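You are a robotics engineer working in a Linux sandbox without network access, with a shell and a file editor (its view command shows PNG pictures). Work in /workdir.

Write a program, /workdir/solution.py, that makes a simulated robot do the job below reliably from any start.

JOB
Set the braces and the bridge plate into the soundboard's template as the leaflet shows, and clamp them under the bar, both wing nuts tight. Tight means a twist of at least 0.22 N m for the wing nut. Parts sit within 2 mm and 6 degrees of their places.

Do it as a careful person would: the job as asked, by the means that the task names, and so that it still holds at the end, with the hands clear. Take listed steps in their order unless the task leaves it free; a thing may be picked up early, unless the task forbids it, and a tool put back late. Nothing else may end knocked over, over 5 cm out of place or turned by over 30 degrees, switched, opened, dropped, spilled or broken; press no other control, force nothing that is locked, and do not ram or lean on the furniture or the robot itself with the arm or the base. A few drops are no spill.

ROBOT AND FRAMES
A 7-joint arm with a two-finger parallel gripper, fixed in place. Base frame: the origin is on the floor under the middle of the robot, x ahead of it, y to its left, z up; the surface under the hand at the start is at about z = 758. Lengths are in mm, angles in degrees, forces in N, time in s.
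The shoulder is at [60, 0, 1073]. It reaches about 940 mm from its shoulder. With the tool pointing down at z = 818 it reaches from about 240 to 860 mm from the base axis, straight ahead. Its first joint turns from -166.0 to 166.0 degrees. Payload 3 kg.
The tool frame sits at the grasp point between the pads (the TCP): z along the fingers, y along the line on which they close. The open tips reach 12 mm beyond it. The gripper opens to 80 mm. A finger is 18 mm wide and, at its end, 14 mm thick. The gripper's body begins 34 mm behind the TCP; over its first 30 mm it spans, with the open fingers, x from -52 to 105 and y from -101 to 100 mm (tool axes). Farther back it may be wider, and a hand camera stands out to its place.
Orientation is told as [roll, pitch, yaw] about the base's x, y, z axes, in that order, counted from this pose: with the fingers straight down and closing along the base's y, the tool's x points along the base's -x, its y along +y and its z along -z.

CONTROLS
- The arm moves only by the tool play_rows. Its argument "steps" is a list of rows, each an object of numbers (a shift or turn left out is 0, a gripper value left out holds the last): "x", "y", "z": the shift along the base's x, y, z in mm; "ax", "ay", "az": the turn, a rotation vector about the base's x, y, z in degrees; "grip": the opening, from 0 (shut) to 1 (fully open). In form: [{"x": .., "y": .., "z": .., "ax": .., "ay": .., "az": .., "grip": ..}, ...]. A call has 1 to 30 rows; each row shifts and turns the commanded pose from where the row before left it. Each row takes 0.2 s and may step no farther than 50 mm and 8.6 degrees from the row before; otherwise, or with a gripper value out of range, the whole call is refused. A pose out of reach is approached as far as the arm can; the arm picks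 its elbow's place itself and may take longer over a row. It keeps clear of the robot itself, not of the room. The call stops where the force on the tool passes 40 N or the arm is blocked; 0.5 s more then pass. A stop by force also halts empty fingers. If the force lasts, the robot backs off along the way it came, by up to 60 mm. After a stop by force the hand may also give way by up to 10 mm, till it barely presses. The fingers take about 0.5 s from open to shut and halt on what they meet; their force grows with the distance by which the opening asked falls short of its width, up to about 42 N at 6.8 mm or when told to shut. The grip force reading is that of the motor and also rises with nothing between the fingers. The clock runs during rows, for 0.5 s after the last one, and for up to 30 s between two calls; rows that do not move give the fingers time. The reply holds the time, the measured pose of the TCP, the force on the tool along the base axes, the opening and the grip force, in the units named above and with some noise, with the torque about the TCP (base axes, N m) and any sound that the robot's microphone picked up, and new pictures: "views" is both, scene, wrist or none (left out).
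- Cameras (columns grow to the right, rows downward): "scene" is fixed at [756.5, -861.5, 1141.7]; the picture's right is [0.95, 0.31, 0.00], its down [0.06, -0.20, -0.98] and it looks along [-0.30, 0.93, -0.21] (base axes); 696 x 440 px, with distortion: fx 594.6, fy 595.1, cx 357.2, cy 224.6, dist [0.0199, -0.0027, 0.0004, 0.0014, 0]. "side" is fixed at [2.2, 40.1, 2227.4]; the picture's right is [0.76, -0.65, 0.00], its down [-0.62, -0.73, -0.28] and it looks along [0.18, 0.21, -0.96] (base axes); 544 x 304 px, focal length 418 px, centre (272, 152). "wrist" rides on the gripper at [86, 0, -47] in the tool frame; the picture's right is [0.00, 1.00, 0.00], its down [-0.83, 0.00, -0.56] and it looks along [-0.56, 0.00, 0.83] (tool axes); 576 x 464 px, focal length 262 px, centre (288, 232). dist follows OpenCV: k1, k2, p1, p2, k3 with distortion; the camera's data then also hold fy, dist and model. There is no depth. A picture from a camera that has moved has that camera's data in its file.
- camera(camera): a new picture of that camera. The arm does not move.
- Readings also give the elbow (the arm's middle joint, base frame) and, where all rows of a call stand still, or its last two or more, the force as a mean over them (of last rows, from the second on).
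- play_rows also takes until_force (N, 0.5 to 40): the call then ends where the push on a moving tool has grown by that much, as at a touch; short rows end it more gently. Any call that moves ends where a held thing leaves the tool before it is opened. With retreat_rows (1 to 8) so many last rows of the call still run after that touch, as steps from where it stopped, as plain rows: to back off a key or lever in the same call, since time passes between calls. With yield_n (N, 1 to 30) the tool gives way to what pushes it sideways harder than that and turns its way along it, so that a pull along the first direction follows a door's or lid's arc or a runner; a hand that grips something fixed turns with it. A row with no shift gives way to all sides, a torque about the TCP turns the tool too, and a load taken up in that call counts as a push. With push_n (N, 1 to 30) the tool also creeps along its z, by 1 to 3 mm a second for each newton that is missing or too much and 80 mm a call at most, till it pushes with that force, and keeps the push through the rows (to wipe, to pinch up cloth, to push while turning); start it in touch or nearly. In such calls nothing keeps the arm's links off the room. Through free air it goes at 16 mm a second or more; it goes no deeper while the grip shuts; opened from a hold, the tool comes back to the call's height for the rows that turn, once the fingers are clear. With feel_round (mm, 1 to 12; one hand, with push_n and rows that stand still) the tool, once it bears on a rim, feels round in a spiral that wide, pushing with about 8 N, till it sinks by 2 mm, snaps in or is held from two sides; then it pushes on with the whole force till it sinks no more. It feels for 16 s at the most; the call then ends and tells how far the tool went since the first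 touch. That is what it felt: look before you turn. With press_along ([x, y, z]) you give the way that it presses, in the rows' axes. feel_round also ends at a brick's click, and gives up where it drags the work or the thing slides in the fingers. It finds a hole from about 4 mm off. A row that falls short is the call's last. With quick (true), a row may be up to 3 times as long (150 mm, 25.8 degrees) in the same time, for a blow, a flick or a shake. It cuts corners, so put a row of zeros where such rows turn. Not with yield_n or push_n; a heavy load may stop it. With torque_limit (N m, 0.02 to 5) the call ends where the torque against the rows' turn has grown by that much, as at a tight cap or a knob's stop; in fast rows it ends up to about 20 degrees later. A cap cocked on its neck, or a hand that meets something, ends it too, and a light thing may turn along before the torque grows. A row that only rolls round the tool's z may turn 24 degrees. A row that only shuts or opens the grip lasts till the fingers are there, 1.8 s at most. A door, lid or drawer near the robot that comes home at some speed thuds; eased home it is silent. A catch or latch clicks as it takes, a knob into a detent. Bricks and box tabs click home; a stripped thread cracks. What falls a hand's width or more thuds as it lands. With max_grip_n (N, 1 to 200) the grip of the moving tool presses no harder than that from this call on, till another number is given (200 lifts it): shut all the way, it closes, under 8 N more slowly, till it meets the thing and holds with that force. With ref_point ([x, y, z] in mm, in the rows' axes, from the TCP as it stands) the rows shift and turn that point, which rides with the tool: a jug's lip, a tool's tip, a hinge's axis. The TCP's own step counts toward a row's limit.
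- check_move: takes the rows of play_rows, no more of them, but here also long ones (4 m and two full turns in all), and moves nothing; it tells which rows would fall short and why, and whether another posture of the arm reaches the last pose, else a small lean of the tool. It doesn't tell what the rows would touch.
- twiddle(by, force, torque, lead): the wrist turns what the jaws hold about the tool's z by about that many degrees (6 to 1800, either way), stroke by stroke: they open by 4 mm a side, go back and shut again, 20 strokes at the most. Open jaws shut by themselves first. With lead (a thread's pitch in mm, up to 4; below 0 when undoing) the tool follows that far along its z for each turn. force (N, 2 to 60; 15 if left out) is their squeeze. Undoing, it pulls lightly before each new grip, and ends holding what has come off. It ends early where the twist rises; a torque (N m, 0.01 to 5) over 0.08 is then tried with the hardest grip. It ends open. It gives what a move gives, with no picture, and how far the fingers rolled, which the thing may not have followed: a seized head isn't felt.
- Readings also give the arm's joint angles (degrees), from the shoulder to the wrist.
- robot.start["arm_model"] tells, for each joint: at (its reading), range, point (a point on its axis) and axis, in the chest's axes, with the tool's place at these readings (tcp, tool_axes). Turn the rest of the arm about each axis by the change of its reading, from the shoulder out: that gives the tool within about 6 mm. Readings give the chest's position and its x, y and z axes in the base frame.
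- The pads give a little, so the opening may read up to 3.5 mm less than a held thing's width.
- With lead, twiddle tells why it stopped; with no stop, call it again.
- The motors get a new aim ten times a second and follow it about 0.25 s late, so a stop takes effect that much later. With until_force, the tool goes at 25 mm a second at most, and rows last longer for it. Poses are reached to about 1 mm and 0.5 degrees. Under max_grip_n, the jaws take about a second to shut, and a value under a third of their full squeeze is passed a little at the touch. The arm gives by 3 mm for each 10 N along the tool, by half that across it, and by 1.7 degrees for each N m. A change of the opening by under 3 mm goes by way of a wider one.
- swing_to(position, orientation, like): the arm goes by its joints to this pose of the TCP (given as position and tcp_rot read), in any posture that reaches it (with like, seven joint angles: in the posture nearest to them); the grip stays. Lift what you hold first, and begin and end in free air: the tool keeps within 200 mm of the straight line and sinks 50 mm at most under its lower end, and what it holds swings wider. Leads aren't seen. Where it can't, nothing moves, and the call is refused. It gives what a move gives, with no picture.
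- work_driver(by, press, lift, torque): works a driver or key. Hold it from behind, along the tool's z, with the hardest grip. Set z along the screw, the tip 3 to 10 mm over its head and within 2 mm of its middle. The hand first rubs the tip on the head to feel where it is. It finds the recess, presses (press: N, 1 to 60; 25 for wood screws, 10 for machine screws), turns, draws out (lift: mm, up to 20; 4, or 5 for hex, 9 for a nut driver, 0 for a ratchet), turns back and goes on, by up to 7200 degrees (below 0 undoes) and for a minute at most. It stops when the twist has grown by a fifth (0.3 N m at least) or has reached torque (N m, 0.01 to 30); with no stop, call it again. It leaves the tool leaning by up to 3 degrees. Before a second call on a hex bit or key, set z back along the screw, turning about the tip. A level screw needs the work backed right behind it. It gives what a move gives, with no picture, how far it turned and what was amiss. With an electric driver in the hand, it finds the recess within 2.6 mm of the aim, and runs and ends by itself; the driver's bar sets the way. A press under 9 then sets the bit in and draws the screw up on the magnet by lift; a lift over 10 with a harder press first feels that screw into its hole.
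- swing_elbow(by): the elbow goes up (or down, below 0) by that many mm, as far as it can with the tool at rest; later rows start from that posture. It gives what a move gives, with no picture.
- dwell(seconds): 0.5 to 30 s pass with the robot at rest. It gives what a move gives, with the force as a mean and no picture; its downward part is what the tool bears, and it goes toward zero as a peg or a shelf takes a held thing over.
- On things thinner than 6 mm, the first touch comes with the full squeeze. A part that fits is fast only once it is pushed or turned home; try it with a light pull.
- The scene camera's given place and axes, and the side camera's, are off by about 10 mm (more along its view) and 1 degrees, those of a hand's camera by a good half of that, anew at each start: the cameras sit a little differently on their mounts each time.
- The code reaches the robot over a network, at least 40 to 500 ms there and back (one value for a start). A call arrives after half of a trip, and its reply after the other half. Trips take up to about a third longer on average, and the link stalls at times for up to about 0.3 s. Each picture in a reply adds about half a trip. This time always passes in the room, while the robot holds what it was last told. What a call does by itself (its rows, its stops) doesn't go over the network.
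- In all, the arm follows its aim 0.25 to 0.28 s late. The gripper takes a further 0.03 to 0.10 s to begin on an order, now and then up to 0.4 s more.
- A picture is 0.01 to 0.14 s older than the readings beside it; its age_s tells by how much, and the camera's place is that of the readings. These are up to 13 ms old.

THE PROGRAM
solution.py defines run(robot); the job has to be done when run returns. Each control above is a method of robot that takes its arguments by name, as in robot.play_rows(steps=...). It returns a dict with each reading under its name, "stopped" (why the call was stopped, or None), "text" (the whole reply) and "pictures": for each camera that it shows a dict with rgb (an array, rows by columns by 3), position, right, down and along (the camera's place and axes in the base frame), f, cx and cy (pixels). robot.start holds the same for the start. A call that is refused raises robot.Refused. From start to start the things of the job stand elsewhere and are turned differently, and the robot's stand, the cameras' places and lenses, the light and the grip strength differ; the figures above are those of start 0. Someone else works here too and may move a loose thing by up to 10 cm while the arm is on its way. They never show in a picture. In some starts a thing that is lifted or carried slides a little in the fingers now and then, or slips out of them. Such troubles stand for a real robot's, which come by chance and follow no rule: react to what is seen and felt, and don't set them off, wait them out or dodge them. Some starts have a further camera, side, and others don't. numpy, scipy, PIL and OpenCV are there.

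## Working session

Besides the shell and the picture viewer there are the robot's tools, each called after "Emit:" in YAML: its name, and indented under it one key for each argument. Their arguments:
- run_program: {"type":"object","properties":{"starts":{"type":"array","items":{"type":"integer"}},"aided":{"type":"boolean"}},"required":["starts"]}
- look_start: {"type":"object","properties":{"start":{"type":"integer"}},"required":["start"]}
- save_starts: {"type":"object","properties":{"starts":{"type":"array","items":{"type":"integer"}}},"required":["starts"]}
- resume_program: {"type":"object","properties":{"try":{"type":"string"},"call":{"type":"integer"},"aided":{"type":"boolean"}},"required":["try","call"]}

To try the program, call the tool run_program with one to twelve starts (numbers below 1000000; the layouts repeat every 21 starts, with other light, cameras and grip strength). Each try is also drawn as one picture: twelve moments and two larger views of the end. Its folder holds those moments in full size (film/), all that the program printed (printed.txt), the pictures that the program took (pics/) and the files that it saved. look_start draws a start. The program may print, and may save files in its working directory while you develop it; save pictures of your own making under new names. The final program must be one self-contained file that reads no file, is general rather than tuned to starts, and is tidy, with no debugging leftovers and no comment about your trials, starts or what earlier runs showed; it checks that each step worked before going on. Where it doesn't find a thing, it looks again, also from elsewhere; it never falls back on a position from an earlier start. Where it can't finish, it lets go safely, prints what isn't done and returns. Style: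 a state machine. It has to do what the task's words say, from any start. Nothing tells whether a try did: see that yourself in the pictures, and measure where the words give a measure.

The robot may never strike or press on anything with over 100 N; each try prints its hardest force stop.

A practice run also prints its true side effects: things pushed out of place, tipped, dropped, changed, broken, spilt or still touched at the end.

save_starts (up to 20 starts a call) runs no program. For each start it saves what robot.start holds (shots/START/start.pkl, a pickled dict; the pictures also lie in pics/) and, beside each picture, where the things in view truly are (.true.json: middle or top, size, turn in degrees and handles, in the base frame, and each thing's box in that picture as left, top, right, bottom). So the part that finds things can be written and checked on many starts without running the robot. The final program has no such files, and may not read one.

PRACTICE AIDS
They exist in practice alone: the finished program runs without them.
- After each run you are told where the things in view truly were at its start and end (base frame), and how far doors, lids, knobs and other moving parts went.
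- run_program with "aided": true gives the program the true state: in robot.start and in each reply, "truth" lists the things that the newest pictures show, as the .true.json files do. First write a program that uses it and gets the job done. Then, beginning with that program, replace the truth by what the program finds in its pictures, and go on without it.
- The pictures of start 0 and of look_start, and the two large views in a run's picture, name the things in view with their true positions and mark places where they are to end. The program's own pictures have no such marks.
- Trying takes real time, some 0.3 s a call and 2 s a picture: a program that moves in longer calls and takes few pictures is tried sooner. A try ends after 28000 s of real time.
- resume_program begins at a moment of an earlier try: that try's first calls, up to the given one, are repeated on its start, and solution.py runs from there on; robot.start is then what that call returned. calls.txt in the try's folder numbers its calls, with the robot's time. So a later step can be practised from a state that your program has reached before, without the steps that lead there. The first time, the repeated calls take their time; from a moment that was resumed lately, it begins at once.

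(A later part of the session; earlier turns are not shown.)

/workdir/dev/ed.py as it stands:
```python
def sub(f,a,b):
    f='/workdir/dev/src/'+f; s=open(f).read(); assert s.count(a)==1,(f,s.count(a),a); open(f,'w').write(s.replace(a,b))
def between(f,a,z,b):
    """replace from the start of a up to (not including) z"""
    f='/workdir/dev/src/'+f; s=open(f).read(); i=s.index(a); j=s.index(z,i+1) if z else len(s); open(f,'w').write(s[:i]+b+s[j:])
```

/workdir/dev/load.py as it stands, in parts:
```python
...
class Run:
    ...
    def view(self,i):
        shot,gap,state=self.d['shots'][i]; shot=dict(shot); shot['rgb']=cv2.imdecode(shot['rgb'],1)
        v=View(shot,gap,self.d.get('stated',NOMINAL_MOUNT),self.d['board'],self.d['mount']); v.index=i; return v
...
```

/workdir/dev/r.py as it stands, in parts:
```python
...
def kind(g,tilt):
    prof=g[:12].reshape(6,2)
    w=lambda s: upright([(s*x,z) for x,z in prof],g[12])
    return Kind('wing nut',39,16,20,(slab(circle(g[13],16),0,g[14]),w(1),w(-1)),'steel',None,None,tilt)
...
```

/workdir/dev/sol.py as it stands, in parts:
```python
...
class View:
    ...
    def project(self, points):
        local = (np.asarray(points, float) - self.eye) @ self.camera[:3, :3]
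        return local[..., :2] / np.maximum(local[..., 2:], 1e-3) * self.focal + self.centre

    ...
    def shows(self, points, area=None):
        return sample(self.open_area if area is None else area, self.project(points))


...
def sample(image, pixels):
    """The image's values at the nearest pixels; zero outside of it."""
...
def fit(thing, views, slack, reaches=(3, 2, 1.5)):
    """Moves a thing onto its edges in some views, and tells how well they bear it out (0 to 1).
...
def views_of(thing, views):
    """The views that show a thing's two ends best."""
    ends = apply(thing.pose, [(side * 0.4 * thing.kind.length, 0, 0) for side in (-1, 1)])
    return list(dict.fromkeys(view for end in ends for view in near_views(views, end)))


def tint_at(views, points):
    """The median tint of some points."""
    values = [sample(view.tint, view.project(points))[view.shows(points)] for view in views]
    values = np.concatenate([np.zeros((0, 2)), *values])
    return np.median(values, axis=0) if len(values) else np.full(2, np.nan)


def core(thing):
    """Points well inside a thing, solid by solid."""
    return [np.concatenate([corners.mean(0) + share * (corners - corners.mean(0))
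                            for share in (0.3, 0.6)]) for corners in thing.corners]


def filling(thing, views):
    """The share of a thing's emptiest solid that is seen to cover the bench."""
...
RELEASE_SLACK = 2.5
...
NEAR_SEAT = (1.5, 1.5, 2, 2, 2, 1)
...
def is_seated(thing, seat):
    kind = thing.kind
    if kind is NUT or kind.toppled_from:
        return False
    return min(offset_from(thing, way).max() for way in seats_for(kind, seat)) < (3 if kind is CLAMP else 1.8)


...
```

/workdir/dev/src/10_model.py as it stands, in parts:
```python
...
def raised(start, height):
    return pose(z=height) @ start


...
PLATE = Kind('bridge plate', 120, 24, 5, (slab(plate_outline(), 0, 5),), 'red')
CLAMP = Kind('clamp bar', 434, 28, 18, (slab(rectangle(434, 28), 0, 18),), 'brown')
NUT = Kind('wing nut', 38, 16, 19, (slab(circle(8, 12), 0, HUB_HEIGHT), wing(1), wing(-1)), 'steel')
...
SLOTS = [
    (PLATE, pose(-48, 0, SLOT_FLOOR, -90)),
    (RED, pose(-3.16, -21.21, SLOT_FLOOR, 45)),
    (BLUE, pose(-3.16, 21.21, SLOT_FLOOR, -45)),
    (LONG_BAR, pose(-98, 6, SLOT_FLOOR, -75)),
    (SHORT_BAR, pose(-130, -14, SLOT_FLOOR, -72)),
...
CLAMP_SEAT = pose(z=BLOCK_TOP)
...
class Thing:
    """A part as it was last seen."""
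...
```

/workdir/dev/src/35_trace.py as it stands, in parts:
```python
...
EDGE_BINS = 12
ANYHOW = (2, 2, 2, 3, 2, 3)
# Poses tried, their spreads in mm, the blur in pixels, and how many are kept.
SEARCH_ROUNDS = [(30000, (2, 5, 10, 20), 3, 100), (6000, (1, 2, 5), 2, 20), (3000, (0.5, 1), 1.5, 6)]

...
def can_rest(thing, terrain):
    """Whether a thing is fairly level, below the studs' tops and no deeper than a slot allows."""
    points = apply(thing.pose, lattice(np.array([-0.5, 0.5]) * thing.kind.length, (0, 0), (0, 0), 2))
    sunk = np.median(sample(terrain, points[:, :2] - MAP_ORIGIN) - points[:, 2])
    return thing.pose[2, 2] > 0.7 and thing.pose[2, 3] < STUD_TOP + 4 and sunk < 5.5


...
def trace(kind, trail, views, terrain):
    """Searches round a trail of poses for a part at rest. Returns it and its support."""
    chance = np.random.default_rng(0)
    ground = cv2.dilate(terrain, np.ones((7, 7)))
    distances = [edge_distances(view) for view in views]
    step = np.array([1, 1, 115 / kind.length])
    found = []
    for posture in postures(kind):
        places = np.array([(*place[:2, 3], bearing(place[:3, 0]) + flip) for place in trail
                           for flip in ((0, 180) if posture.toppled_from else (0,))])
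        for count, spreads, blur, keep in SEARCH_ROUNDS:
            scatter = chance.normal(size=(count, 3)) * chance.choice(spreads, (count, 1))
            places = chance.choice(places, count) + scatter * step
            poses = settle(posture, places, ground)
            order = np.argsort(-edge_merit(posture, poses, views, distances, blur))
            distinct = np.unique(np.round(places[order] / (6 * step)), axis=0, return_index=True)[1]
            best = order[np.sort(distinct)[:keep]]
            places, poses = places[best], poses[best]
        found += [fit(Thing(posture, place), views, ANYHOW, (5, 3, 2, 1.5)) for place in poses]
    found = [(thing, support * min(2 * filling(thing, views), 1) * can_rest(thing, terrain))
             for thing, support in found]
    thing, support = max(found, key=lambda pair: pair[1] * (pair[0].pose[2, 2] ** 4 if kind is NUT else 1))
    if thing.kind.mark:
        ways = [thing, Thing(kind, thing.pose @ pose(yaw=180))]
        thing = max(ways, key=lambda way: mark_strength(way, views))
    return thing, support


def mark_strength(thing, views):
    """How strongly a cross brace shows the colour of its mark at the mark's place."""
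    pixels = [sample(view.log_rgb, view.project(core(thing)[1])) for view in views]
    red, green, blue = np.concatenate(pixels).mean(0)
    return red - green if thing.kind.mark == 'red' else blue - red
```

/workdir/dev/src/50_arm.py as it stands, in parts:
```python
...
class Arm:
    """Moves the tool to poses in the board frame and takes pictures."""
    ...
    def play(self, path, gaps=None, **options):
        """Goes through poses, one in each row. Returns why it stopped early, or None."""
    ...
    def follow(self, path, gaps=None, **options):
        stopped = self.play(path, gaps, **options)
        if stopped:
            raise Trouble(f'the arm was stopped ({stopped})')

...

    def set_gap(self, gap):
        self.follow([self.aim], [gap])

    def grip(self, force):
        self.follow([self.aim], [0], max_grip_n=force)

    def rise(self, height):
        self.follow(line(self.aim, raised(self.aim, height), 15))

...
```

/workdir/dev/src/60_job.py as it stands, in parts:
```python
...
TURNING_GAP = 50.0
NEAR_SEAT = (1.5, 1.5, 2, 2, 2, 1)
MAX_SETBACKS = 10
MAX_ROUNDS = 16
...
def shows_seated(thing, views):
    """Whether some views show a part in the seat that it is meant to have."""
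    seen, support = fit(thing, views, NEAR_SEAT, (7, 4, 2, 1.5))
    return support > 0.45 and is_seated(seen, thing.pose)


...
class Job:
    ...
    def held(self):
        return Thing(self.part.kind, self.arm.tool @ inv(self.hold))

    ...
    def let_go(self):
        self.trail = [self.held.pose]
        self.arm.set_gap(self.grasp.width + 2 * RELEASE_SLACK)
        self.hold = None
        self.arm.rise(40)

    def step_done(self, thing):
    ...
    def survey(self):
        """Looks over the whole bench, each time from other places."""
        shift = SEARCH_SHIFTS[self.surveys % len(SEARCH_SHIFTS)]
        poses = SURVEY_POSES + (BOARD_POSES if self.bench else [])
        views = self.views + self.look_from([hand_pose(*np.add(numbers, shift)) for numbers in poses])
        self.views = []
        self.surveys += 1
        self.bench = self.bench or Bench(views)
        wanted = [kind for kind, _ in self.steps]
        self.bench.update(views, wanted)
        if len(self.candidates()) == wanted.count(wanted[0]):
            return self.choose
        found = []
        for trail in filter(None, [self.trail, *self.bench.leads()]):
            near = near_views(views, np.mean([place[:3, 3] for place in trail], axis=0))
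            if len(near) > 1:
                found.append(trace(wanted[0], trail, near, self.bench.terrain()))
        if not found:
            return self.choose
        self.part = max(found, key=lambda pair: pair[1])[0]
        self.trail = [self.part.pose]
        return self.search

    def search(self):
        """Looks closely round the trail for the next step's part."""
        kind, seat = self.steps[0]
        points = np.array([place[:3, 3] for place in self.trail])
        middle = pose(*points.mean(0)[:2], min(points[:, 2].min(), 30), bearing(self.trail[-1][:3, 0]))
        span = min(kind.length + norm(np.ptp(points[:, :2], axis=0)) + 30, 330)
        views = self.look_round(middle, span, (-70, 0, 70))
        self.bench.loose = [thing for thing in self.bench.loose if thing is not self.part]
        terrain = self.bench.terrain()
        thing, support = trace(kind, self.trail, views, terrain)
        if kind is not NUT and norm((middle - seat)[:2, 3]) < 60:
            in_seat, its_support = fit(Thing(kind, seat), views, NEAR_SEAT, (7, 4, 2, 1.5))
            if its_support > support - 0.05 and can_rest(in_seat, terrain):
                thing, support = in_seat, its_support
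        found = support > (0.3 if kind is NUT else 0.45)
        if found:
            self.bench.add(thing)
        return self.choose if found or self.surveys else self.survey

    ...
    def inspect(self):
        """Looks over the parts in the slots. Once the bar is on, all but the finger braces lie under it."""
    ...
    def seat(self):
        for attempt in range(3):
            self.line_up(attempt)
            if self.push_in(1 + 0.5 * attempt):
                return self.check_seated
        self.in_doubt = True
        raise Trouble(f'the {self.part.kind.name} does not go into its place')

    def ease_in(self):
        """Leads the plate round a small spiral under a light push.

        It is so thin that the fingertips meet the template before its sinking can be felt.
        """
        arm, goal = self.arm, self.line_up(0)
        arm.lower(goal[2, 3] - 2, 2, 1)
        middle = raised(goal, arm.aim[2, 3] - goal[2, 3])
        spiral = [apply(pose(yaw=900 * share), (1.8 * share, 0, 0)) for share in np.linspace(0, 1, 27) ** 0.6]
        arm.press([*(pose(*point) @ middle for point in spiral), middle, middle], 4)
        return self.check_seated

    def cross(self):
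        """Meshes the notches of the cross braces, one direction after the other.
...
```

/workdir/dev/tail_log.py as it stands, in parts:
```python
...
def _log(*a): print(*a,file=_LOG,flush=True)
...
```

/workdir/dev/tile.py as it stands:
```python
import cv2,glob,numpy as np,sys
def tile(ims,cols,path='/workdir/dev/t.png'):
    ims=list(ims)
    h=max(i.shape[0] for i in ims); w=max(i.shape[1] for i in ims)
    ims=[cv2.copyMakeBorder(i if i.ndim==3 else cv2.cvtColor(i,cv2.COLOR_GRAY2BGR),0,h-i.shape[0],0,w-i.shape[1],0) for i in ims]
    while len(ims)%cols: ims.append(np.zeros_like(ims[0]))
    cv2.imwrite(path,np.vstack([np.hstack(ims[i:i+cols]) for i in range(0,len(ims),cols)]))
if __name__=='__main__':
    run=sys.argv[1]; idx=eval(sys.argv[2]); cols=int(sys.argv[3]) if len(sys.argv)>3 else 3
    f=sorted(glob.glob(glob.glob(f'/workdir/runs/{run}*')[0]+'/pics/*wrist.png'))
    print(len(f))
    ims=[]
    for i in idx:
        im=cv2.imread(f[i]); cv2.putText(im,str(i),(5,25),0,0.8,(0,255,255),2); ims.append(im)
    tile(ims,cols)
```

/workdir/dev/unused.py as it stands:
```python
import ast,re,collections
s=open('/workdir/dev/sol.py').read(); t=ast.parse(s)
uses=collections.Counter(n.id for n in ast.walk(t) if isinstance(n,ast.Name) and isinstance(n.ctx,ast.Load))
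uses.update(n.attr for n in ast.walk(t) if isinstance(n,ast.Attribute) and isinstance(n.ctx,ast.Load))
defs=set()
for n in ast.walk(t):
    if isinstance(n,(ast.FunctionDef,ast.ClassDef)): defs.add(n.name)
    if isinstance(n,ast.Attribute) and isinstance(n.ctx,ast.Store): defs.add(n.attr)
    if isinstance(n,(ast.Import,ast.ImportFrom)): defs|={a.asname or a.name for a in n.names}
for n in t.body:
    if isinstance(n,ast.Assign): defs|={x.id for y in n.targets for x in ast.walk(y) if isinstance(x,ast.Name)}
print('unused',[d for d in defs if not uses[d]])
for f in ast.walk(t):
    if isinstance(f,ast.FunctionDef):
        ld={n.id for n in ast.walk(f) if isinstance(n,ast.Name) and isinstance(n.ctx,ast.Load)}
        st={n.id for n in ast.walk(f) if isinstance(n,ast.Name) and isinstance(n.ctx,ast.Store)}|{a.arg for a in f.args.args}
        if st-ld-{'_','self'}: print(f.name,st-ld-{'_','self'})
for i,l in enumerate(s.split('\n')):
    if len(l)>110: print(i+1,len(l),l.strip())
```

Emit:
run_program:
  starts: [250,251,252,253,254,255,256]

```text
start 250: the program ran to its end; ended at 1096 s after 599 calls; force stops 0; side effects: none; picture: runs/055_start250/film.png
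truly, at the start (base frame, mm): red-marked cross brace middle [239.0, 629.0, 748.0], turned -135.0 degrees; blue-marked cross brace middle [274.0, 707.0, 748.0], turned 42.0 degrees; wide shoulder brace middle [147.0, 789.0, 748.0], turned 12.0 degrees; long tone bar middle [68.0, 657.0, 748.0], turned -47.0 degrees; short tone bar middle [600.0, 181.0, 748.0], turned 34.0 degrees; finger brace middle [596.0, 105.0, 746.0], turned -18.0 degrees; finger brace middle [645.0, 83.0, 746.0], turned -97.0 degrees; finger brace middle [855.0, 284.0, 746.0], turned -57.0 degrees; finger brace middle [653.0, -57.0, 746.0], turned 2.0 degrees; flat neck graft middle [711.0, 8.0, 744.0], turned -68.0 degrees; bridge plate middle [713.0, 229.0, 756.0], turned 51.0 degrees; clamp bar middle [260.0, 345.0, 749.0], turned -51.0 degrees; wing nut middle [818.0, 150.0, 750.0], turned -109.0 degrees; wing nut middle [497.0, 138.0, 750.0], turned 179.0 degrees; bridge plate rest middle [713.0, 229.0, 747.0], turned -39.0 degrees
truly, at the end (base frame, mm): red-marked cross brace middle [446.0, 408.0, 768.0], turned 0.0 degrees; blue-marked cross brace middle [476.0, 438.0, 768.0], turned -90.0 degrees; wide shoulder brace middle [553.0, 332.0, 768.0], turned -135.0 degrees; long tone bar middle [398.0, 494.0, 768.0], turned -120.0 degrees; short tone bar middle [362.0, 503.0, 768.0], turned 63.0 degrees; finger brace middle [507.0, 468.0, 767.0], turned 0.0 degrees; finger brace middle [506.0, 508.0, 767.0], turned 0.0 degrees; finger brace middle [416.0, 377.0, 767.0], turned -90.0 degrees; finger brace middle [376.0, 377.0, 767.0], turned 90.0 degrees; flat neck graft middle [571.0, 312.0, 765.0], turned -135.0 degrees; bridge plate middle [430.0, 456.0, 763.0], turned -45.0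 degrees; clamp bar middle [464.0, 422.0, 785.0], turned -45.0 degrees; wing nut middle [606.0, 278.0, 804.0], turned -105.0 degrees; wing nut middle [320.0, 564.0, 804.0], turned -23.0 degrees

start 251: the program ran to its end; ended at 421 s after 139 calls; force stops 1, the hardest at 40 N; side effects: none; picture: runs/055_start251/film.png
truly, at the start (base frame, mm): red-marked cross brace middle [-8.0, 817.0, 748.0], turned 52.0 degrees; blue-marked cross brace middle [188.0, 750.0, 748.0], turned 46.0 degrees; wide shoulder brace middle [43.0, 737.0, 748.0], turned -118.0 degrees; long tone bar middle [166.0, 690.0, 748.0], turned -133.0 degrees; short tone bar middle [692.0, 428.0, 748.0], turned 152.0 degrees; finger brace middle [569.0, 281.0, 746.0], turned -165.0 degrees; finger brace middle [752.0, 324.0, 746.0], turned -152.0 degrees; finger brace middle [616.0, 279.0, 746.0], turned -144.0 degrees; finger brace middle [746.0, 245.0, 746.0], turned -5.0 degrees; flat neck graft middle [637.0, 195.0, 744.0], turned -31.0 degrees; bridge plate middle [641.0, 349.0, 756.0], turned 51.0 degrees; clamp bar middle [274.0, 398.0, 749.0], turned 141.0 degrees; wing nut middle [501.0, 319.0, 750.0], turned 23.0 degrees; wing nut middle [514.0, 205.0, 750.0], turned -129.0 degrees; bridge plate rest middle [641.0, 349.0, 747.0], turned -39.0 degrees; leaflet middle [643.0, 687.0, 873.0], turned -47.0 degrees
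truly, at the end (base frame, mm): red-marked cross brace middle [-8.0, 817.0, 748.0], turned 52.0 degrees; blue-marked cross brace middle [188.0, 750.0, 748.0], turned 46.0 degrees; wide shoulder brace middle [43.0, 737.0, 748.0], turned -118.0 degrees; long tone bar middle [166.0, 690.0, 748.0], turned -133.0 degrees; short tone bar middle [692.0, 428.0, 748.0], turned 152.0 degrees; finger brace middle [569.0, 281.0, 746.0], turned -165.0 degrees; finger brace middle [752.0, 324.0, 746.0], turned -152.0 degrees; finger brace middle [616.0, 279.0, 746.0], turned -144.0 degrees; finger brace middle [746.0, 245.0, 746.0], turned -5.0 degrees; flat neck graft middle [637.0, 195.0, 744.0], turned -31.0 degrees; bridge plate middle [359.0, 596.0, 763.0], turned -45.0 degrees; clamp bar middle [274.0, 398.0, 749.0], turned 141.0 degrees; wing nut middle [501.0, 319.0, 750.0], turned 23.0 degrees; wing nut middle [514.0, 205.0, 750.0], turned -129.0 degrees; leaflet middle [643.0, 687.0, 873.0], turned -47.0 degrees
check_seated: the arm was stopped (stopped in row 1: the force on the tool passed its limit at 40 N (the readings are from after the stop); the commanded pose is now the measured one)
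The bridge plate is not found.
The bridge plate is not found.
The bridge plate is not found.
Not done: bridge plate, red-marked cross brace, blue-marked cross brace, long tone bar, short tone bar, finger brace, finger brace, finger brace, finger brace, flat neck graft, wide shoulder brace, clamp bar, wing nut, wing nut

start 252: the program ran to its end; ended at 383 s after 153 calls; force stops 1, the hardest at 40 N; side effects: none; picture: runs/055_start252/film.png
truly, at the start (base frame, mm): red-marked cross brace middle [50.0, 692.0, 748.0], turned 46.0 degrees; blue-marked cross brace middle [96.0, 667.0, 748.0], turned 44.0 degrees; wide shoulder brace middle [-124.0, 664.0, 748.0], turned 97.0 degrees; long tone bar middle [70.0, 820.0, 748.0], turned 24.0 degrees; short tone bar middle [456.0, 236.0, 748.0], turned 22.0 degrees; finger brace middle [688.0, 307.0, 746.0], turned -51.0 degrees; finger brace middle [491.0, 25.0, 746.0], turned 92.0 degrees; finger brace middle [309.0, 169.0, 746.0], turned -50.0 degrees; finger brace middle [472.0, 167.0, 746.0], turned 54.0 degrees; flat neck graft middle [647.0, 97.0, 744.0], turned -51.0 degrees; bridge plate middle [565.0, 300.0, 756.0], turned 66.0 degrees; clamp bar middle [80.0, 389.0, 749.0], turned -49.0 degrees; wing nut middle [434.0, 92.0, 750.0], turned 133.0 degrees; wing nut middle [668.0, 483.0, 750.0], turned 128.0 degrees
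truly, at the end (base frame, mm): red-marked cross brace middle [50.0, 692.0, 748.0], turned 46.0 degrees; blue-marked cross brace middle [96.0, 667.0, 748.0], turned 44.0 degrees; wide shoulder brace middle [-124.0, 664.0, 748.0], turned 97.0 degrees; long tone bar middle [70.0, 820.0, 748.0], turned 24.0 degrees; short tone bar middle [456.0, 236.0, 748.0], turned 22.0 degrees; finger brace middle [688.0, 307.0, 746.0], turned -51.0 degrees; finger brace middle [491.0, 25.0, 746.0], turned 92.0 degrees; finger brace middle [309.0, 169.0, 746.0], turned -50.0 degrees; finger brace middle [472.0, 167.0, 746.0], turned 54.0 degrees; flat neck graft middle [647.0, 97.0, 744.0], turned -51.0 degrees; bridge plate middle [253.0, 491.0, 763.0], turned -45.0 degrees; clamp bar middle [80.0, 389.0, 749.0], turned -49.0 degrees; wing nut middle [434.0, 92.0, 750.0], turned 133.0 degrees; wing nut middle [668.0, 483.0, 750.0], turned 128.0 degrees; leaflet middle [466.0, 706.0, 873.0], turned -37.0 degrees
check_seated: the arm was stopped (stopped in row 1: the force on the tool passed its limit at 40 N (the readings are from after the stop); the commanded pose is now the measured one)
The bridge plate is not found.
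The bridge plate is not found.
The bridge plate is not found.
Not done: bridge plate, red-marked cross brace, blue-marked cross brace, long tone bar, short tone bar, finger brace, finger brace, finger brace, finger brace, flat neck graft, wide shoulder brace, clamp bar, wing nut, wing nut

start 253: the program ran to its end; ended at 379 s after 140 calls; force stops 1, the hardest at 40 N; side effects: none; picture: runs/055_start253/film.png
truly, at the start (base frame, mm): red-marked cross brace middle [273.0, 600.0, 748.0], turned 52.0 degrees; blue-marked cross brace middle [130.0, 540.0, 748.0], turned -133.0 degrees; wide shoulder brace middle [121.0, 602.0, 748.0], turned -129.0 degrees; long tone bar middle [163.0, 776.0, 748.0], turned 137.0 degrees; short tone bar middle [552.0, 115.0, 748.0], turned 53.0 degrees; finger brace middle [519.0, 136.0, 746.0], turned 66.0 degrees; finger brace middle [606.0, -13.0, 746.0], turned 64.0 degrees; finger brace middle [670.0, 135.0, 746.0], turned 0.0 degrees; finger brace middle [659.0, 17.0, 746.0], turned 94.0 degrees; flat neck graft middle [584.0, 62.0, 744.0], turned -106.0 degrees; bridge plate middle [795.0, 252.0, 756.0], turned 8.0 degrees; clamp bar middle [262.0, 284.0, 749.0], turned 140.0 degrees; wing nut middle [771.0, 76.0, 750.0], turned 143.0 degrees; wing nut middle [645.0, -42.0, 750.0], turned -83.0 degrees
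truly, at the end (base frame, mm): red-marked cross brace middle [273.0, 600.0, 748.0], turned 52.0 degrees; blue-marked cross brace middle [130.0, 540.0, 748.0], turned -133.0 degrees; wide shoulder brace middle [121.0, 602.0, 748.0], turned -129.0 degrees; long tone bar middle [163.0, 776.0, 748.0], turned 137.0 degrees; short tone bar middle [552.0, 115.0, 748.0], turned 53.0 degrees; finger brace middle [519.0, 136.0, 746.0], turned 66.0 degrees; finger brace middle [606.0, -13.0, 746.0], turned 64.0 degrees; finger brace middle [670.0, 135.0, 746.0], turned 0.0 degrees; finger brace middle [659.0, 17.0, 746.0], turned 94.0 degrees; flat neck graft middle [584.0, 62.0, 744.0], turned -106.0 degrees; bridge plate middle [394.0, 420.0, 763.0], turned -45.0 degrees; clamp bar middle [262.0, 284.0, 749.0], turned 140.0 degrees; wing nut middle [771.0, 76.0, 750.0], turned 143.0 degrees; wing nut middle [645.0, -42.0, 750.0], turned -83.0 degrees; leaflet middle [578.0, 650.0, 873.0], turned -41.0 degrees
check_seated: the arm was stopped (stopped in row 1: the force on the tool passed its limit at 40 N (the readings are from after the stop); the commanded pose is now the measured one)
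The bridge plate is not found.
The bridge plate is not found.
The bridge plate is not found.
Not done: bridge plate, red-marked cross brace, blue-marked cross brace, long tone bar, short tone bar, finger brace, finger brace, finger brace, finger brace, flat neck graft, wide shoulder brace, clamp bar, wing nut, wing nut

start 254: the program ran to its end; ended at 1277 s after 579 calls; force stops 0; side effects: none; picture: runs/055_start254/film.png
truly, at the start (base frame, mm): red-marked cross brace middle [641.0, 417.0, 748.0], turned 179.0 degrees; blue-marked cross brace middle [678.0, 443.0, 748.0], turned 0.0 degrees; wide shoulder brace middle [552.0, 532.0, 748.0], turned -179.0 degrees; long tone bar middle [516.0, 632.0, 748.0], turned 38.0 degrees; short tone bar middle [499.0, -169.0, 748.0], turned -79.0 degrees; finger brace middle [591.0, -113.0, 746.0], turned 98.0 degrees; finger brace middle [558.0, -298.0, 746.0], turned -74.0 degrees; finger brace middle [437.0, -214.0, 746.0], turned 167.0 degrees; finger brace middle [821.0, -32.0, 746.0], turned 143.0 degrees; flat neck graft middle [486.0, -334.0, 744.0], turned -48.0 degrees; bridge plate middle [808.0, -135.0, 756.0], turned -8.0 degrees; clamp bar middle [434.0, 166.0, 749.0], turned -85.0 degrees; wing nut middle [561.0, -241.0, 750.0], turned 110.0 degrees; wing nut middle [617.0, -330.0, 750.0], turned 140.0 degrees; tone knob middle [475.0, -410.0, 749.0], turned -90.0 degrees; volume knob middle [475.0, -463.0, 749.0], turned -90.0 degrees
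truly, at the end (base frame, mm): red-marked cross brace middle [604.0, 173.0, 768.0], turned -45.0 degrees; blue-marked cross brace middle [646.0, 173.0, 768.0], turned -135.0 degrees; wide shoulder brace middle [625.0, 44.0, 768.0], turned 0.0 degrees; long tone bar middle [631.0, 268.0, 768.0], turned 15.0 degrees; short tone bar middle [611.0, 300.0, 768.0], turned 18.0 degrees; finger brace middle [689.0, 172.0, 767.0], turned 135.0 degrees; finger brace middle [717.0, 201.0, 767.0], turned -45.0 degrees; finger brace middle [532.0, 201.0, 767.0], turned -135.0 degrees; finger brace middle [560.0, 172.0, 767.0], turned -135.0 degrees; flat neck graft middle [625.0, 17.0, 765.0], turned 0.0 degrees; bridge plate middle [625.0, 218.0, 763.0], turned -90.0 degrees; clamp bar middle [625.0, 170.0, 785.0], turned -90.0 degrees; wing nut middle [625.0, 372.0, 804.0], turned -62.0 degrees; wing nut middle [625.0, -32.0, 804.0], turned -89.0 degrees; leaflet middle [924.0, 247.0, 873.0], turned -86.0 degrees

start 255: the program ran to its end; ended at 1204 s after 633 calls; force stops 0; side effects: none; picture: runs/055_start255/film.png
truly, at the start (base frame, mm): red-marked cross brace middle [192.0, 593.0, 748.0], turned 43.0 degrees; blue-marked cross brace middle [185.0, 660.0, 748.0], turned 51.0 degrees; wide shoulder brace middle [166.0, 721.0, 748.0], turned 33.0 degrees; long tone bar middle [138.0, 816.0, 748.0], turned 45.0 degrees; short tone bar middle [556.0, 190.0, 748.0], turned 47.0 degrees; finger brace middle [468.0, 105.0, 746.0], turned 104.0 degrees; finger brace middle [576.0, 32.0, 746.0], turned -154.0 degrees; finger brace middle [607.0, 121.0, 746.0], turned -155.0 degrees; finger brace middle [751.0, 102.0, 746.0], turned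 154.0 degrees; flat neck graft middle [531.0, 217.0, 744.0], turned -127.0 degrees; bridge plate middle [691.0, 193.0, 756.0], turned 41.0 degrees; clamp bar middle [286.0, 314.0, 749.0], turned -43.0 degrees; wing nut middle [732.0, 410.0, 750.0], turned 38.0 degrees; wing nut middle [819.0, 241.0, 750.0], turned -17.0 degrees; bridge plate rest middle [691.0, 193.0, 747.0], turned -49.0 degrees
truly, at the end (base frame, mm): red-marked cross brace middle [410.0, 444.0, 768.0], turned 0.0 degrees; blue-marked cross brace middle [440.0, 474.0, 768.0], turned -90.0 degrees; wide shoulder brace middle [517.0, 367.0, 768.0], turned 45.0 degrees; long tone bar middle [363.0, 530.0, 768.0], turned 60.0 degrees; short tone bar middle [326.0, 538.0, 768.0], turned 63.0 degrees; finger brace middle [471.0, 503.0, 767.0], turned -180.0 degrees; finger brace middle [380.0, 412.0, 767.0], turned -90.0 degrees; finger brace middle [472.0, 544.0, 767.0], turned -180.0 degrees; finger brace middle [341.0, 412.0, 767.0], turned -90.0 degrees; flat neck graft middle [536.0, 348.0, 765.0], turned -135.0 degrees; bridge plate middle [394.0, 491.0, 763.0], turned -45.0 degrees; clamp bar middle [427.0, 455.0, 785.0], turned -45.0 degrees; wing nut middle [285.0, 599.0, 804.0], turned -173.0 degrees; wing nut middle [571.0, 313.0, 804.0], turned -30.0 degrees
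carry: the part has left the hand
take: the wing nut is not where it was
carry: the part has left the hand
take: the wing nut is not where it was

start 256: the program ran to its end; ended at 1049 s after 531 calls; force stops 0; side effects: none; picture: runs/055_start256/film.png
truly, at the start (base frame, mm): red-marked cross brace middle [187.0, 668.0, 748.0], turned 44.0 degrees; blue-marked cross brace middle [162.0, 698.0, 748.0], turned 41.0 degrees; wide shoulder brace middle [115.0, 797.0, 748.0], turned 72.0 degrees; long tone bar middle [15.0, 644.0, 748.0], turned -129.0 degrees; short tone bar middle [701.0, 92.0, 748.0], turned -48.0 degrees; finger brace middle [727.0, 352.0, 746.0], turned 174.0 degrees; finger brace middle [681.0, 531.0, 746.0], turned -144.0 degrees; finger brace middle [504.0, 146.0, 746.0], turned -13.0 degrees; finger brace middle [493.0, 198.0, 746.0], turned 41.0 degrees; flat neck graft middle [594.0, 100.0, 744.0], turned -37.0 degrees; bridge plate middle [629.0, 272.0, 756.0], turned 59.0 degrees; clamp bar middle [245.0, 369.0, 749.0], turned -43.0 degrees; wing nut middle [756.0, 418.0, 750.0], turned -138.0 degrees; wing nut middle [409.0, 169.0, 750.0], turned 18.0 degrees; bridge plate rest middle [629.0, 272.0, 747.0], turned -31.0 degrees; tone knob middle [697.0, -25.0, 749.0], turned -45.0 degrees
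truly, at the end (base frame, mm): red-marked cross brace middle [375.0, 478.0, 768.0], turned 0.0 degrees; blue-marked cross brace middle [405.0, 509.0, 768.0], turned -90.0 degrees; wide shoulder brace middle [482.0, 402.0, 768.0], turned 45.0 degrees; long tone bar middle [328.0, 565.0, 768.0], turned 60.0 degrees; short tone bar middle [291.0, 573.0, 768.0], turned 63.0 degrees; finger brace middle [306.0, 448.0, 767.0], turned -90.0 degrees; finger brace middle [345.0, 448.0, 767.0], turned -90.0 degrees; finger brace middle [436.0, 538.0, 767.0], turned 0.0 degrees; finger brace middle [436.0, 578.0, 767.0], turned 0.0 degrees; flat neck graft middle [500.0, 383.0, 765.0], turned 45.0 degrees; bridge plate middle [359.0, 525.0, 763.0], turned -45.0 degrees; clamp bar middle [393.0, 491.0, 785.0], turned -45.0 degrees; wing nut middle [535.0, 349.0, 804.0], turned 155.0 degrees; wing nut middle [250.0, 634.0, 804.0], turned 152.0 degrees; leaflet middle [520.0, 768.0, 873.0], turned -32.0 degrees
carry: the part has left the hand
```

```bash
cd /workdir && for s in 251 252 253; do awk '/^ease_in/{p=1} p' runs/055_start$s/log.txt | grep -v "^   loose" | sed -e "s/{[^}]*}//" -e 's/play //' -e 's/in row [0-9]*: //' -e 's/the force on the tool passed its limit at 40 N (the readings are from af/STOP40/' -e 's/ T \[[^]]*\]//' | cut -c1-190 | head -$([ $s = 251 ] && echo 34 || echo 14); done
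```

```text
ease_in bridge plate t 92.5 pic 14
   ease_in/line_up/correct   [-0.58  0.14  7.1  -0.08 -0.07 -0.06] F [-0.21  0.21  0.1 ] gap 22.5
   ease_in/lower  TOUCH [-1.21 -0.49  4.   -0.08 -0.07 -0.06] F [-0.    0.28  1.4 ] gap 22.5
   ease_in/press   [ 0.55  0.57  2.2  -0.08 -0.07 -0.06] F [-1.84  0.28  3.6 ] gap 22.5
check_seated bridge plate t 104.1 pic 14
   check_seated/let_go/set_gap  STOP40 [-1.2  -0.64 -0.1   0.   -0.   -0.1 ] F [-1.07 -0.9   5.2 ] gap 34.7
  TROUBLE the arm was stopped (stopped STOP40ter the stop); the commanded pose is now the measured one)
recover bridge plate t 105.3 pic 14
   recover/clear_hand/lower   [-0.01  0.5   0.3  -0.27 -0.09  0.19] F [-0.21  0.07  0.2 ] gap 34.7
search bridge plate t 124.2 pic 14
   trace bridge plate from [326.66  25.63   9.5 ] to [326.66  25.63   9.5 ] 6 -> [327.01  22.28  10.84] [ 0.73  0.15 24.03]  0.03 pics [14, 15, 16]
survey bridge plate t 135.5 pic 17
   trace bridge plate from [326.66  25.63   9.5 ] to [326.66  25.63   9.5 ] 6 -> [306.85  19.63  14.73] [ 7.04  0.94 -0.43]  0.07 pics [20, 19, 26]
   trace bridge plate from [ 581.21 -150.09    0.  ] to [ 581.21 -150.09    0.  ] 170 -> [ 604.13 -151.44    3.53] [-18.61   1.63  -0.92]  0.1 pics [18, 19, 17]
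   trace bridge plate from [588.24 -78.98   0.  ] to [588.24 -78.98   0.  ] 170 -> [645.63 -79.63   3.19] [-15.87   0.09   0.42]  0.12 pics [19, 18, 17]
   trace bridge plate from [588.62 -28.19   0.  ] to [588.62 -28.19   0.  ] 170 -> [616.4   17.41   4.37] [ -36.62   -1.05 -179.34]  0.22 pics [19, 18, 17]
   trace bridge plate from [596.26  60.09   0.  ] to [596.26  60.09   0.  ] 170 -> [625.63  86.45   5.96] [  16.48   -3.38 -178.01]  0.28 pics [19, 18, 20]
   trace bridge plate from [-230. -130.   24.] to [-130.  -10.   24.] 170 -> [-246.17  -82.18   17.09] [ 0.17  1.25 92.12]  0.26 pics [24, 23, 25]
   trace bridge plate from [-230.   10.   24.] to [-130.  130.   24.] 170 -> [-85.49 143.38  17.28] [ -0.75  19.89 149.12]  0.16 pics [24, 25, 23]
   trace bridge plate from [-110. -130.   24.] to [-10. -10.  24.] 170 -> [-13.1  -38.91  22.71] [-3.26 -3.18 30.4 ]  0.1 pics [24, 25, 26]
   trace bridge plate from [-110.   10.   24.] to [-10. 130.  24.] 170 -> [-83.29 152.15  16.82] [-27.65  11.87 157.67]  0.14 pics [25, 24, 23]
   trace bridge plate from [  10. -130.   24.] to [110. -10.  24.] 170 -> [42.12  8.63 20.06] [-3.18 -1.03 24.07]  0.15 pics [26, 25, 24]
   trace bridge plate from [10. 10. 24.] to [110. 130.  24.] 170 -> [ 55.88 174.11  48.57] [-11.37 -12.86 151.46]  0.38 pics [25, 26, 20]
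   trace bridge plate from [ 130. -130.   24.] to [230. -10.  24.] 170 -> [ 226.88 -126.38   24.56] [ 3.2  17.81 69.52]  0.12 pics [26, 20, 25]
   trace bridge plate from [130.  10.  24.] to [230. 130.  24.] 170 -> [180.64 160.66  22.27] [  0.49  -1.87 153.1 ]  0.31 pics [20, 26, 25]
search bridge plate t 188.3 pic 28
   trace bridge plate from [ 55.88 174.11  48.57] to [ 55.88 174.11  48.57] 151 -> [ 34.47 181.79  12.71] [-24.27  -1.52 178.63]  0.28 pics [28, 29, 30]
choose bridge plate t 229.8 pic 31
survey bridge plate t 229.8 pic 31
   trace bridge plate from [ 55.88 174.11  48.57] to [ 55.88 174.11  48.57] 151 -> [ 58.29 176.48  30.98] [ -0.17 -17.94 164.56]  0.3 pics [39, 34]
   trace bridge plate from [ 581.45 -150.14    0.  ] to [ 581.45 -150.14    0.  ] 170 -> [ 612.51 -148.74   -0.55] [-14.24   2.76 178.72]  0.13 pics [32, 33, 31]
   trace bridge plate from [588.42 -80.53   0.  ] to [588.42 -80.53   0.  ] 170 -> [641.33 -80.92   3.57] [-19.36   2.11   1.74]  0.17 pics [32, 33, 31]
   trace bridge plate from [587.68 -29.22   0.  ] to [587.68 -29.22   0.  ] 170 -> [612.47 -77.85   5.84] [ -0.86  -0.09 174.9 ]  0.05 pics [32, 33, 34]
   trace bridge plate from [596.23  60.47   0.  ] to [596.23  60.47   0.  ] 170 -> [633.65 101.2   -4.84] [   1.24   -2.26 -174.16]  0.18 pics [33, 32, 34]
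ease_in bridge plate t 80.9 pic 14
   ease_in/line_up/correct   [-0.06 -0.13  7.2  -0.13 -0.1   0.03] F [-0.57  0.99 -1.  ] gap 22.8
   ease_in/lower  TOUCH [-0.98  0.79  4.1  -0.03 -0.1   0.13] F [-0.28 -0.14  1.2 ] gap 22.8
   ease_in/press   [ 0.08  0.01  1.8   0.07 -0.   -0.07] F [0.92 1.77 3.3 ] gap 22.8
check_seated bridge plate t 90.9 pic 14
   check_seated/let_go/set_gap  STOP40 [ 0.35  0.07  0.   -0.1   0.   -0.  ] F [ 2.02 -1.48  8.39] gap 31.7
  TROUBLE the arm was stopped (stopped STOP40ter the stop); the commanded pose is now the measured one)
recover bridge plate t 91.8 pic 14
   recover/clear_hand/lower   [-0.11 -0.12  0.9   0.07 -0.04 -0.18] F [-0.14 -0.14  0.  ] gap 31.9
search bridge plate t 108.4 pic 14
   trace bridge plate from [307.75  86.07   9.8 ] to [307.75  86.07   9.8 ] 21 -> [300.84  88.04  18.35] [ 9.12 -0.29 21.27]  0.04 pics [14, 15, 16]
survey bridge plate t 118.2 pic 17
   trace bridge plate from [307.75  86.07   9.8 ] to [307.75  86.07   9.8 ] 21 -> [260.86  61.56   9.81] [-16.32   4.94  44.25]  0.05 pics [20, 19, 17]
   trace bridge plate from [ 581.59 -150.15    0.  ] to [ 581.59 -150.15    0.  ] 170 -> [ 618.82 -148.22    0.49] [ 1.97 -6.55 -2.14]  0.08 pics [18, 19, 17]
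ease_in bridge plate t 80.1 pic 14
   ease_in/line_up/correct   [ 0.26 -0.27  7.2   0.12  0.11 -0.17] F [-0.42 -0.14 -0.3 ] gap 23.1
   ease_in/lower  TOUCH [-0.52  0.65  3.4   0.12  0.11 -0.07] F [ 0.21  0.64 -0.2 ] gap 23.1
   ease_in/press   [-0.45  0.44  1.4   0.12  0.01 -0.07] F [1.2 1.2 2.5] gap 23.1
check_seated bridge plate t 90.9 pic 14
   check_seated/let_go/set_gap  STOP40 [-1.55 -0.57  0.5  -0.3   0.    0.  ] F [-0.28 -0.06  5.09] gap 29.1
  TROUBLE the arm was stopped (stopped STOP40ter the stop); the commanded pose is now the measured one)
recover bridge plate t 91.9 pic 14
   recover/clear_hand/lower   [ 0.58 -0.16 -0.4  -0.06  0.07  0.1 ] F [ 0.35 -0.49 -0.4 ] gap 29.9
search bridge plate t 106.7 pic 14
   trace bridge plate from [355.07 165.22  10.1 ] to [355.07 165.22  10.1 ] -37 -> [355.35 161.67  14.54] [  3.02  -1.73 -19.85]  0.02 pics [14, 15, 16]
survey bridge plate t 116.0 pic 17
   trace bridge plate from [355.07 165.22  10.1 ] to [355.07 165.22  10.1 ] -37 -> [360.47 155.66  10.62] [ 10.42  18.67 -14.01]  0.06 pics [19, 20, 18]
   trace bridge plate from [ 581.6  -149.65    0.  ] to [ 581.6  -149.65    0.  ] 170 -> [ 617.16 -150.05    2.73] [-18.29  -3.01  -4.3 ]  0.1 pics [18, 19, 17]
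```

```bash
cd /workdir/dev && cat load.py | head -60; grep -n "take red" -A3 ../runs/055_start250/log.txt | head -5
```

```text
import sys,glob,pickle,json,numpy as np,cv2
sys.path.insert(0,'/workdir/dev')
from tile import tile
import sol
from sol import *
def load(s):
    d=pickle.load(open(glob.glob(f'/workdir/runs/00[89]_start{s}/survey.pkl')[0],'rb'))
    views=[View(sh,g,NOMINAL_MOUNT,d['board'],d['mount']) for sh,g,j in d['shots']]
    return d,views
def truth(s,board):
    out={}
    for f in glob.glob(f'/workdir/shots/{s}/pics/*.true.json'):
        for t in json.load(open(f))['things']:
            out[(t['name'],tuple(t['centre']))]=t
    res=[]
    for t in out.values():
        p=inv(board)@pose(*t['centre'],t['yaw'])
        res.append((t['name'],p[:3,3],bearing(p[:3,0]),t['size']))
    return res
def bgr(v): return v.rgb[...,::-1].copy()
KN={k.name:k for k in (RED,BLUE,SHOULDER,LONG_BAR,SHORT_BAR,GRAFT,FINGER,PLATE,CLAMP,NUT)}
KN.update({k.name+'~'*i:p for k in list(KN.values()) for i,p in enumerate(postures(k))})
def crop(v,thing,Z=5,reach=1.5,area=None,size=500,extra=()):
    px=np.clip(v.project(np.concatenate(thing.corners)),0,[576,464]); c=(px.min(0)+px.max(0))/2
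    Z=min(Z,size/(np.ptp(px,axis=0).max()+16))
    M=np.array([[Z,0,size/2-Z*c[0]],[0,Z,size/2-Z*c[1]]])
    im=cv2.warpAffine(bgr(v),M,(size,size),flags=cv2.INTER_CUBIC)
    pts,_,_,n,f,st=match_outline(thing,v,reach)
    P=lambda p:tuple(np.round((M@[*p,1])*16).astype(int).tolist())
    for p,q,s_,nn in zip(v.project(apply(thing.pose,pts)),f,st,n):
        ok=s_>4 and abs((p-q)@nn)<0.9
        cv2.circle(im,P(p),24,(255,255,0) if ok else (255,0,255),-1,cv2.LINE_AA,4)
        if s_>4: cv2.line(im,P(p),P(q),(0,0,255),1,cv2.LINE_AA,4)
    return im
def tthing(s,d,name,i=0):
    n,p,y,size=[t for t in truth(s,d['board']) if t[0]==name][i]
    k=KN[n]; return Thing(k,pose(*p[:2],14 if k is PLATE else 0,y+(90 if k is PLATE else 0)))
def bench(s):
    B=Bench.__new__(Bench); B.fixed,B.clutter,B.surface,B.region,th,sh=pickle.load(open(f'/tmp/bench{s}.pkl','rb'))
    B.loose=[Thing(KN[n],p) for n,p in th]; B.seated=[]; B.rests=[Thing(REST,raised(x.pose,-14)) for x in B.loose if x.kind is PLATE]; B.clutter&=~footprint([c for t in B.rests for c in t.corners],16)
    return B,sh
class Run:
    def __init__(self,name):
        self.dir=sorted(glob.glob(f'/workdir/runs/{name}*'),key=len)[0]; self.d=pickle.load(open(self.dir+'/log.pkl','rb')); self.fits=[f for f in self.d['fits'] if f[0]!='bench']; self.benches=[f for f in self.d['fits'] if f[0]=='bench']
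    def view(self,i):
        shot,gap,state=self.d['shots'][i]; shot=dict(shot); shot['rgb']=cv2.imdecode(shot['rgb'],1)
        v=View(shot,gap,self.d.get('stated',NOMINAL_MOUNT),self.d['board'],self.d['mount']); v.index=i; return v
    def fit_at(self,pic): return [f for f in self.fits if pic in f[5]][-1]
def wire(v,things,col=(0,255,255)):
    im=bgr(v)
    for t in things:
        for so,c in zip(t.kind.solids,t.corners):
            px=v.project(c)
            for a,b,_,_ in so.edges: cv2.line(im,tuple((np.clip(px[a],-9e3,9e3)*8).astype(int).tolist()),tuple((np.clip(px[b],-9e3,9e3)*8).astype(int).tolist()),col,1,cv2.LINE_AA,3)
    return im
22:take red-marked cross brace t 90.0 pic 16
23-   fit take/hover red-marked c [ 0.1   0.5   0.    0.    0.   -0.03] 0.6 pics [16]
24-   play take/come_down/come_near/correct {'until_force': 5}  [-0.45  0.78  0.02  0.06 -0.15  0.07] F [-0.07  0.35 -0.4 ] T [0.01, 0.0, -0.01] gap 19.6
25-   play take/come_down/lower {'until_force': 5}  [-0.52  0.57 -0.86  0.06 -0.15  0.07] F [ 0.28 -0.85 -0.3 ] T [0.01, 0.02, -0.01] gap 19.6
```

```bash
cd /workdir/dev && cat > e1.py <<'E'
from load import *
import sys
for name,sets in (('055_start251',[[1,2,3,4,5],[24,25,26,27]]),('055_start252',[[1,2,3,4,5],[24,25,26,27]]),('055_start253',[[1,2,3,4,5],[24,25,26,27]]),('040_start33',[[1,2,3,4,5]]),('033_start27',[[1,2,3,4,5]])):
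    R=Run(name)
    for ids in sets:
        vs=[R.view(i) for i in ids]; out=[]
        for k,s in SLOTS+[(CLAMP,CLAMP_SEAT)]:
            t=Thing(k,s); seen,sup=fit(t,vs,NEAR_SEAT,(7,4,2,1.5))
            out.append(f"{k.name[:4]} {sup:.2f}{'*' if is_seated(seen,s) else ''}")
        t=Thing(*SLOTS[0]); v=vs[0]
        rgb=np.concatenate([sample(v.log_rgb,v.project(core(t)[0])) for v in vs]).mean(0)
        print(name[-3:],ids,' '.join(out),'tint',np.round(tint_at(vs,core(t)[0]),2),'r-g',round(float(rgb[0]-rgb[1]),2))
E
python3 e1.py
```

```text
251 [1, 2, 3, 4, 5] brid 0.86* red- 0.52 blue 0.27 long 0.25 shor 0.30 fing 0.08 fing 0.17 fing 0.31 fing 0.30 flat 0.32 wide 0.22 clam 0.05* tint [ 0.26 -0.09] r-g 0.13
251 [24, 25, 26, 27] brid 0.96* red- 0.58 blue 0.58 long 0.22 shor 0.33 fing 0.28 fing 0.61 fing 0.51 fing 0.24 flat 0.56 wide 0.15 clam 0.02 tint [ 0.84 -0.05] r-g 0.74
252 [1, 2, 3, 4, 5] brid 0.90 red- 0.51 blue 0.18 long 0.22 shor 0.20 fing 0.12 fing 0.07 fing 0.09 fing 0.48 flat 0.34 wide 0.20 clam 0.02* tint [ 0.27 -0.11] r-g 0.18
252 [24, 25, 26, 27] brid 0.96* red- 0.31 blue 0.32 long 0.15 shor 0.17 fing 0.12 fing 0.22 fing 0.22 fing 0.36 flat 0.07 wide 0.23 clam 0.04 tint [ 0.86 -0.06] r-g 0.79
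253 [1, 2, 3, 4, 5] brid 0.92 red- 0.46 blue 0.31 long 0.23 shor 0.24 fing 0.19 fing 0.14 fing 0.38 fing 0.47 flat 0.30 wide 0.19 clam 0.04 tint [ 0.2  -0.09] r-g 0.08
253 [24, 25, 26, 27] brid 0.96* red- 0.34 blue 0.52 long 0.14 shor 0.26 fing 0.21 fing 0.64 fing 0.10 fing 0.21 flat 0.48 wide 0.20 clam 0.02 tint [ 0.82 -0.06] r-g 0.72
t33 [1, 2, 3, 4, 5] brid 0.80 red- 0.47 blue 0.33 long 0.19 shor 0.24 fing 0.14 fing 0.08 fing 0.42 fing 0.37 flat 0.18 wide 0.60 clam 0.03 tint [ 0.26 -0.1 ] r-g 0.18
t27 [1, 2, 3, 4, 5] brid 0.85 red- 0.61 blue 0.34 long 0.27 shor 0.31 fing 0.25 fing 0.05 fing 0.41 fing 0.13 flat 0.64 wide 0.38 clam 0.05* tint [0.09 0.07] r-g 0.0
```

```bash
cd /workdir/dev && cat > e2.py <<'E'
from load import *
import os
def red(t,vs):
    p=core(t)[0]; v=np.concatenate([sample(v.log_rgb,v.project(p))[v.shows(p)] for v in vs]); 
    return float(np.median(v[:,0]-v[:,1]))
res=[]
for d in sorted(glob.glob('/workdir/runs/0[3-5]*')):
    if not os.path.exists(d+'/log.pkl'): continue
    try: R=Run(d.split('/')[-1])
    except Exception as e: continue
    f=[f for f in R.fits if f[1]=='bridge plate' and 'check_seated' in f[0] and f[4]>0.8]
    if not f or len(R.d['shots'])<7: continue
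    t=Thing(PLATE,f[0][3]); res.append((round(red(t,[R.view(i) for i in f[0][5]]),2),round(red(t,[R.view(i) for i in (2,3,4)]),2),d[-12:]))
print(len(res),sorted(res)[:5],sorted(res,key=lambda r:-r[1])[:5])
E
python3 e2.py
```

```text
53 [(0.7, 0.07, '/049_start38'), (0.7, 0.08, '/040_start38'), (0.7, 0.12, '053_start237'), (0.7, 0.12, '054_start237'), (0.7, 0.12, 's/031_start7')] [(0.8, 0.21, '/045_start33'), (0.78, 0.2, '052_start224'), (0.79, 0.2, '052_start228'), (0.78, 0.19, 's/030_start5'), (0.8, 0.19, '/033_start30')]
```

```bash
cd /workdir && python3 - <<'E'
import sys; sys.path.insert(0,'dev')
from ed import *
sub('50_arm.py','''    def set_gap(self, gap):
        self.follow([self.aim], [gap])
''','''    def set_gap(self, gap):
        """Sets the opening. Fingertips that catch on something are lifted off it."""
        if self.play([self.aim], [gap]):
            self.follow([raised(self.aim, 1.5)] * 3, [None, None, gap])
''')
sub('60_job.py','''        self.trail = [self.held.pose]
        self.arm.set_gap(self.grasp.width + 2 * RELEASE_SLACK)
        self.hold = None
        self.arm.rise(40)
''','''        self.trail, self.hold = [self.held.pose], None
        self.arm.set_gap(self.grasp.width + 2 * RELEASE_SLACK)
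        self.arm.rise(40)
''')
sub('60_job.py','''middle, middle], 4)
        return self.check_seated
''','''middle, middle], 4)
        arm.rise(1.2)
        return self.check_seated
''')
between('35_trace.py','def mark_strength','','''def hue(colour, points, views):
    """How strongly some points show red or blue."""
    pixels = [sample(view.log_rgb, view.project(points))[view.shows(points)] for view in views]
    red, green, blue = np.concatenate([np.zeros((1, 3)), *pixels]).mean(0)
    return red - green if colour == 'red' else blue - red


def is_empty_slot(thing, views):
    """The plate's slot has nearly the plate's own outline, but not its colour."""
    return thing.kind is PLATE and hue(PLATE.colour, core(thing)[0], views) < 0.45


def fit_in_seat(kind, seat, views):
    """Looks for a part in or near a seat. Returns it and its support."""
    thing, support = fit(Thing(kind, seat), views, NEAR_SEAT, (7, 4, 2, 1.5))
    return thing, 0.0 if is_empty_slot(thing, views) else support


''')
sub('35_trace.py','key=lambda way: mark_strength(way, views))','key=lambda way: hue(kind.mark, core(way)[1], views))')
sub('35_trace.py','''    found = [(thing, support * min(2 * filling(thing, views), 1) * can_rest(thing, terrain))
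             for thing, support in found]
''','''    found = [(thing, support * min(2 * filling(thing, views), 1) *
              (can_rest(thing, terrain) and not is_empty_slot(thing, views))) for thing, support in found]
''')
sub('35_trace.py','ANYHOW = (2, 2, 2, 3, 2, 3)\n','ANYHOW = (2, 2, 2, 3, 2, 3)\nNEAR_SEAT = (1.5, 1.5, 2, 2, 2, 1)\n')
sub('60_job.py','NEAR_SEAT = (1.5, 1.5, 2, 2, 2, 1)\n','')
sub('60_job.py','seen, support = fit(thing, views, NEAR_SEAT, (7, 4, 2, 1.5))','seen, support = fit_in_seat(thing.kind, thing.pose, views)')
sub('60_job.py','fit(Thing(kind, seat), views, NEAR_SEAT, (7, 4, 2, 1.5))','fit_in_seat(kind, seat, views)')
sub('60_job.py','''        found = []
        for trail in filter(None''','''        seated = Thing(*self.steps[0])
        near = views_of(seated, views)
        found = [(seated, 1)] if seated.kind is not NUT and near and shows_seated(seated, near) else []
        for trail in filter(None''')
E
sed -n '/def survey/,/def search/p' dev/src/60_job.py
cat > dev/tail_x17.py <<'E'

_rng=np.random.default_rng(); _init17=Arm.__init__
class _Faulty:
    def __init__(self,robot): self._r=robot
    def __getattr__(self,k): return getattr(self._r,k)
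    def play_rows(self,steps,**o):
        if _rng.random()<0.014 and 'views' not in o and 'torque_limit' not in o and _J.get('state') not in('finish',None):
            n=int(_rng.integers(1,len(steps)+1)); r=dict(self._r.play_rows(steps=steps[:n],**o))
            if not r['stopped']:
                r=dict(self._r.play_rows(steps=[{}])); r['stopped']='stopped: INJECTED'
                _log('   INJECT',[f.function for f in inspect.stack(0)[1:9] if f.function not in('_play','play','_state','run')][::-1],n,len(steps))
            return r
        return self._r.play_rows(steps=steps,**o)
def _i17(self,robot): _init17(self,_Faulty(robot))
Arm.__init__=_i17
E
python3 dev/build.py log x17; python3 dev/unused.py
```

```text
    def survey(self):
        """Looks over the whole bench, each time from other places."""
        shift = SEARCH_SHIFTS[self.surveys % len(SEARCH_SHIFTS)]
        poses = SURVEY_POSES + (BOARD_POSES if self.bench else [])
        views = self.views + self.look_from([hand_pose(*np.add(numbers, shift)) for numbers in poses])
        self.views = []
        self.surveys += 1
        self.bench = self.bench or Bench(views)
        wanted = [kind for kind, _ in self.steps]
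        self.bench.update(views, wanted)
        if len(self.candidates()) == wanted.count(wanted[0]):
            return self.choose
        seated = Thing(*self.steps[0])
        near = views_of(seated, views)
        found = [(seated, 1)] if seated.kind is not NUT and near and shows_seated(seated, near) else []
        for trail in filter(None, [self.trail, *self.bench.leads()]):
            near = near_views(views, np.mean([place[:3, 3] for place in trail], axis=0))
            if len(near) > 1:
                found.append(trace(wanted[0], trail, near, self.bench.terrain()))
        if not found:
            return self.choose
        self.part = max(found, key=lambda pair: pair[1])[0]
        self.trail = [self.part.pose]
        return self.search

    def search(self):
unused ['__init__']
```

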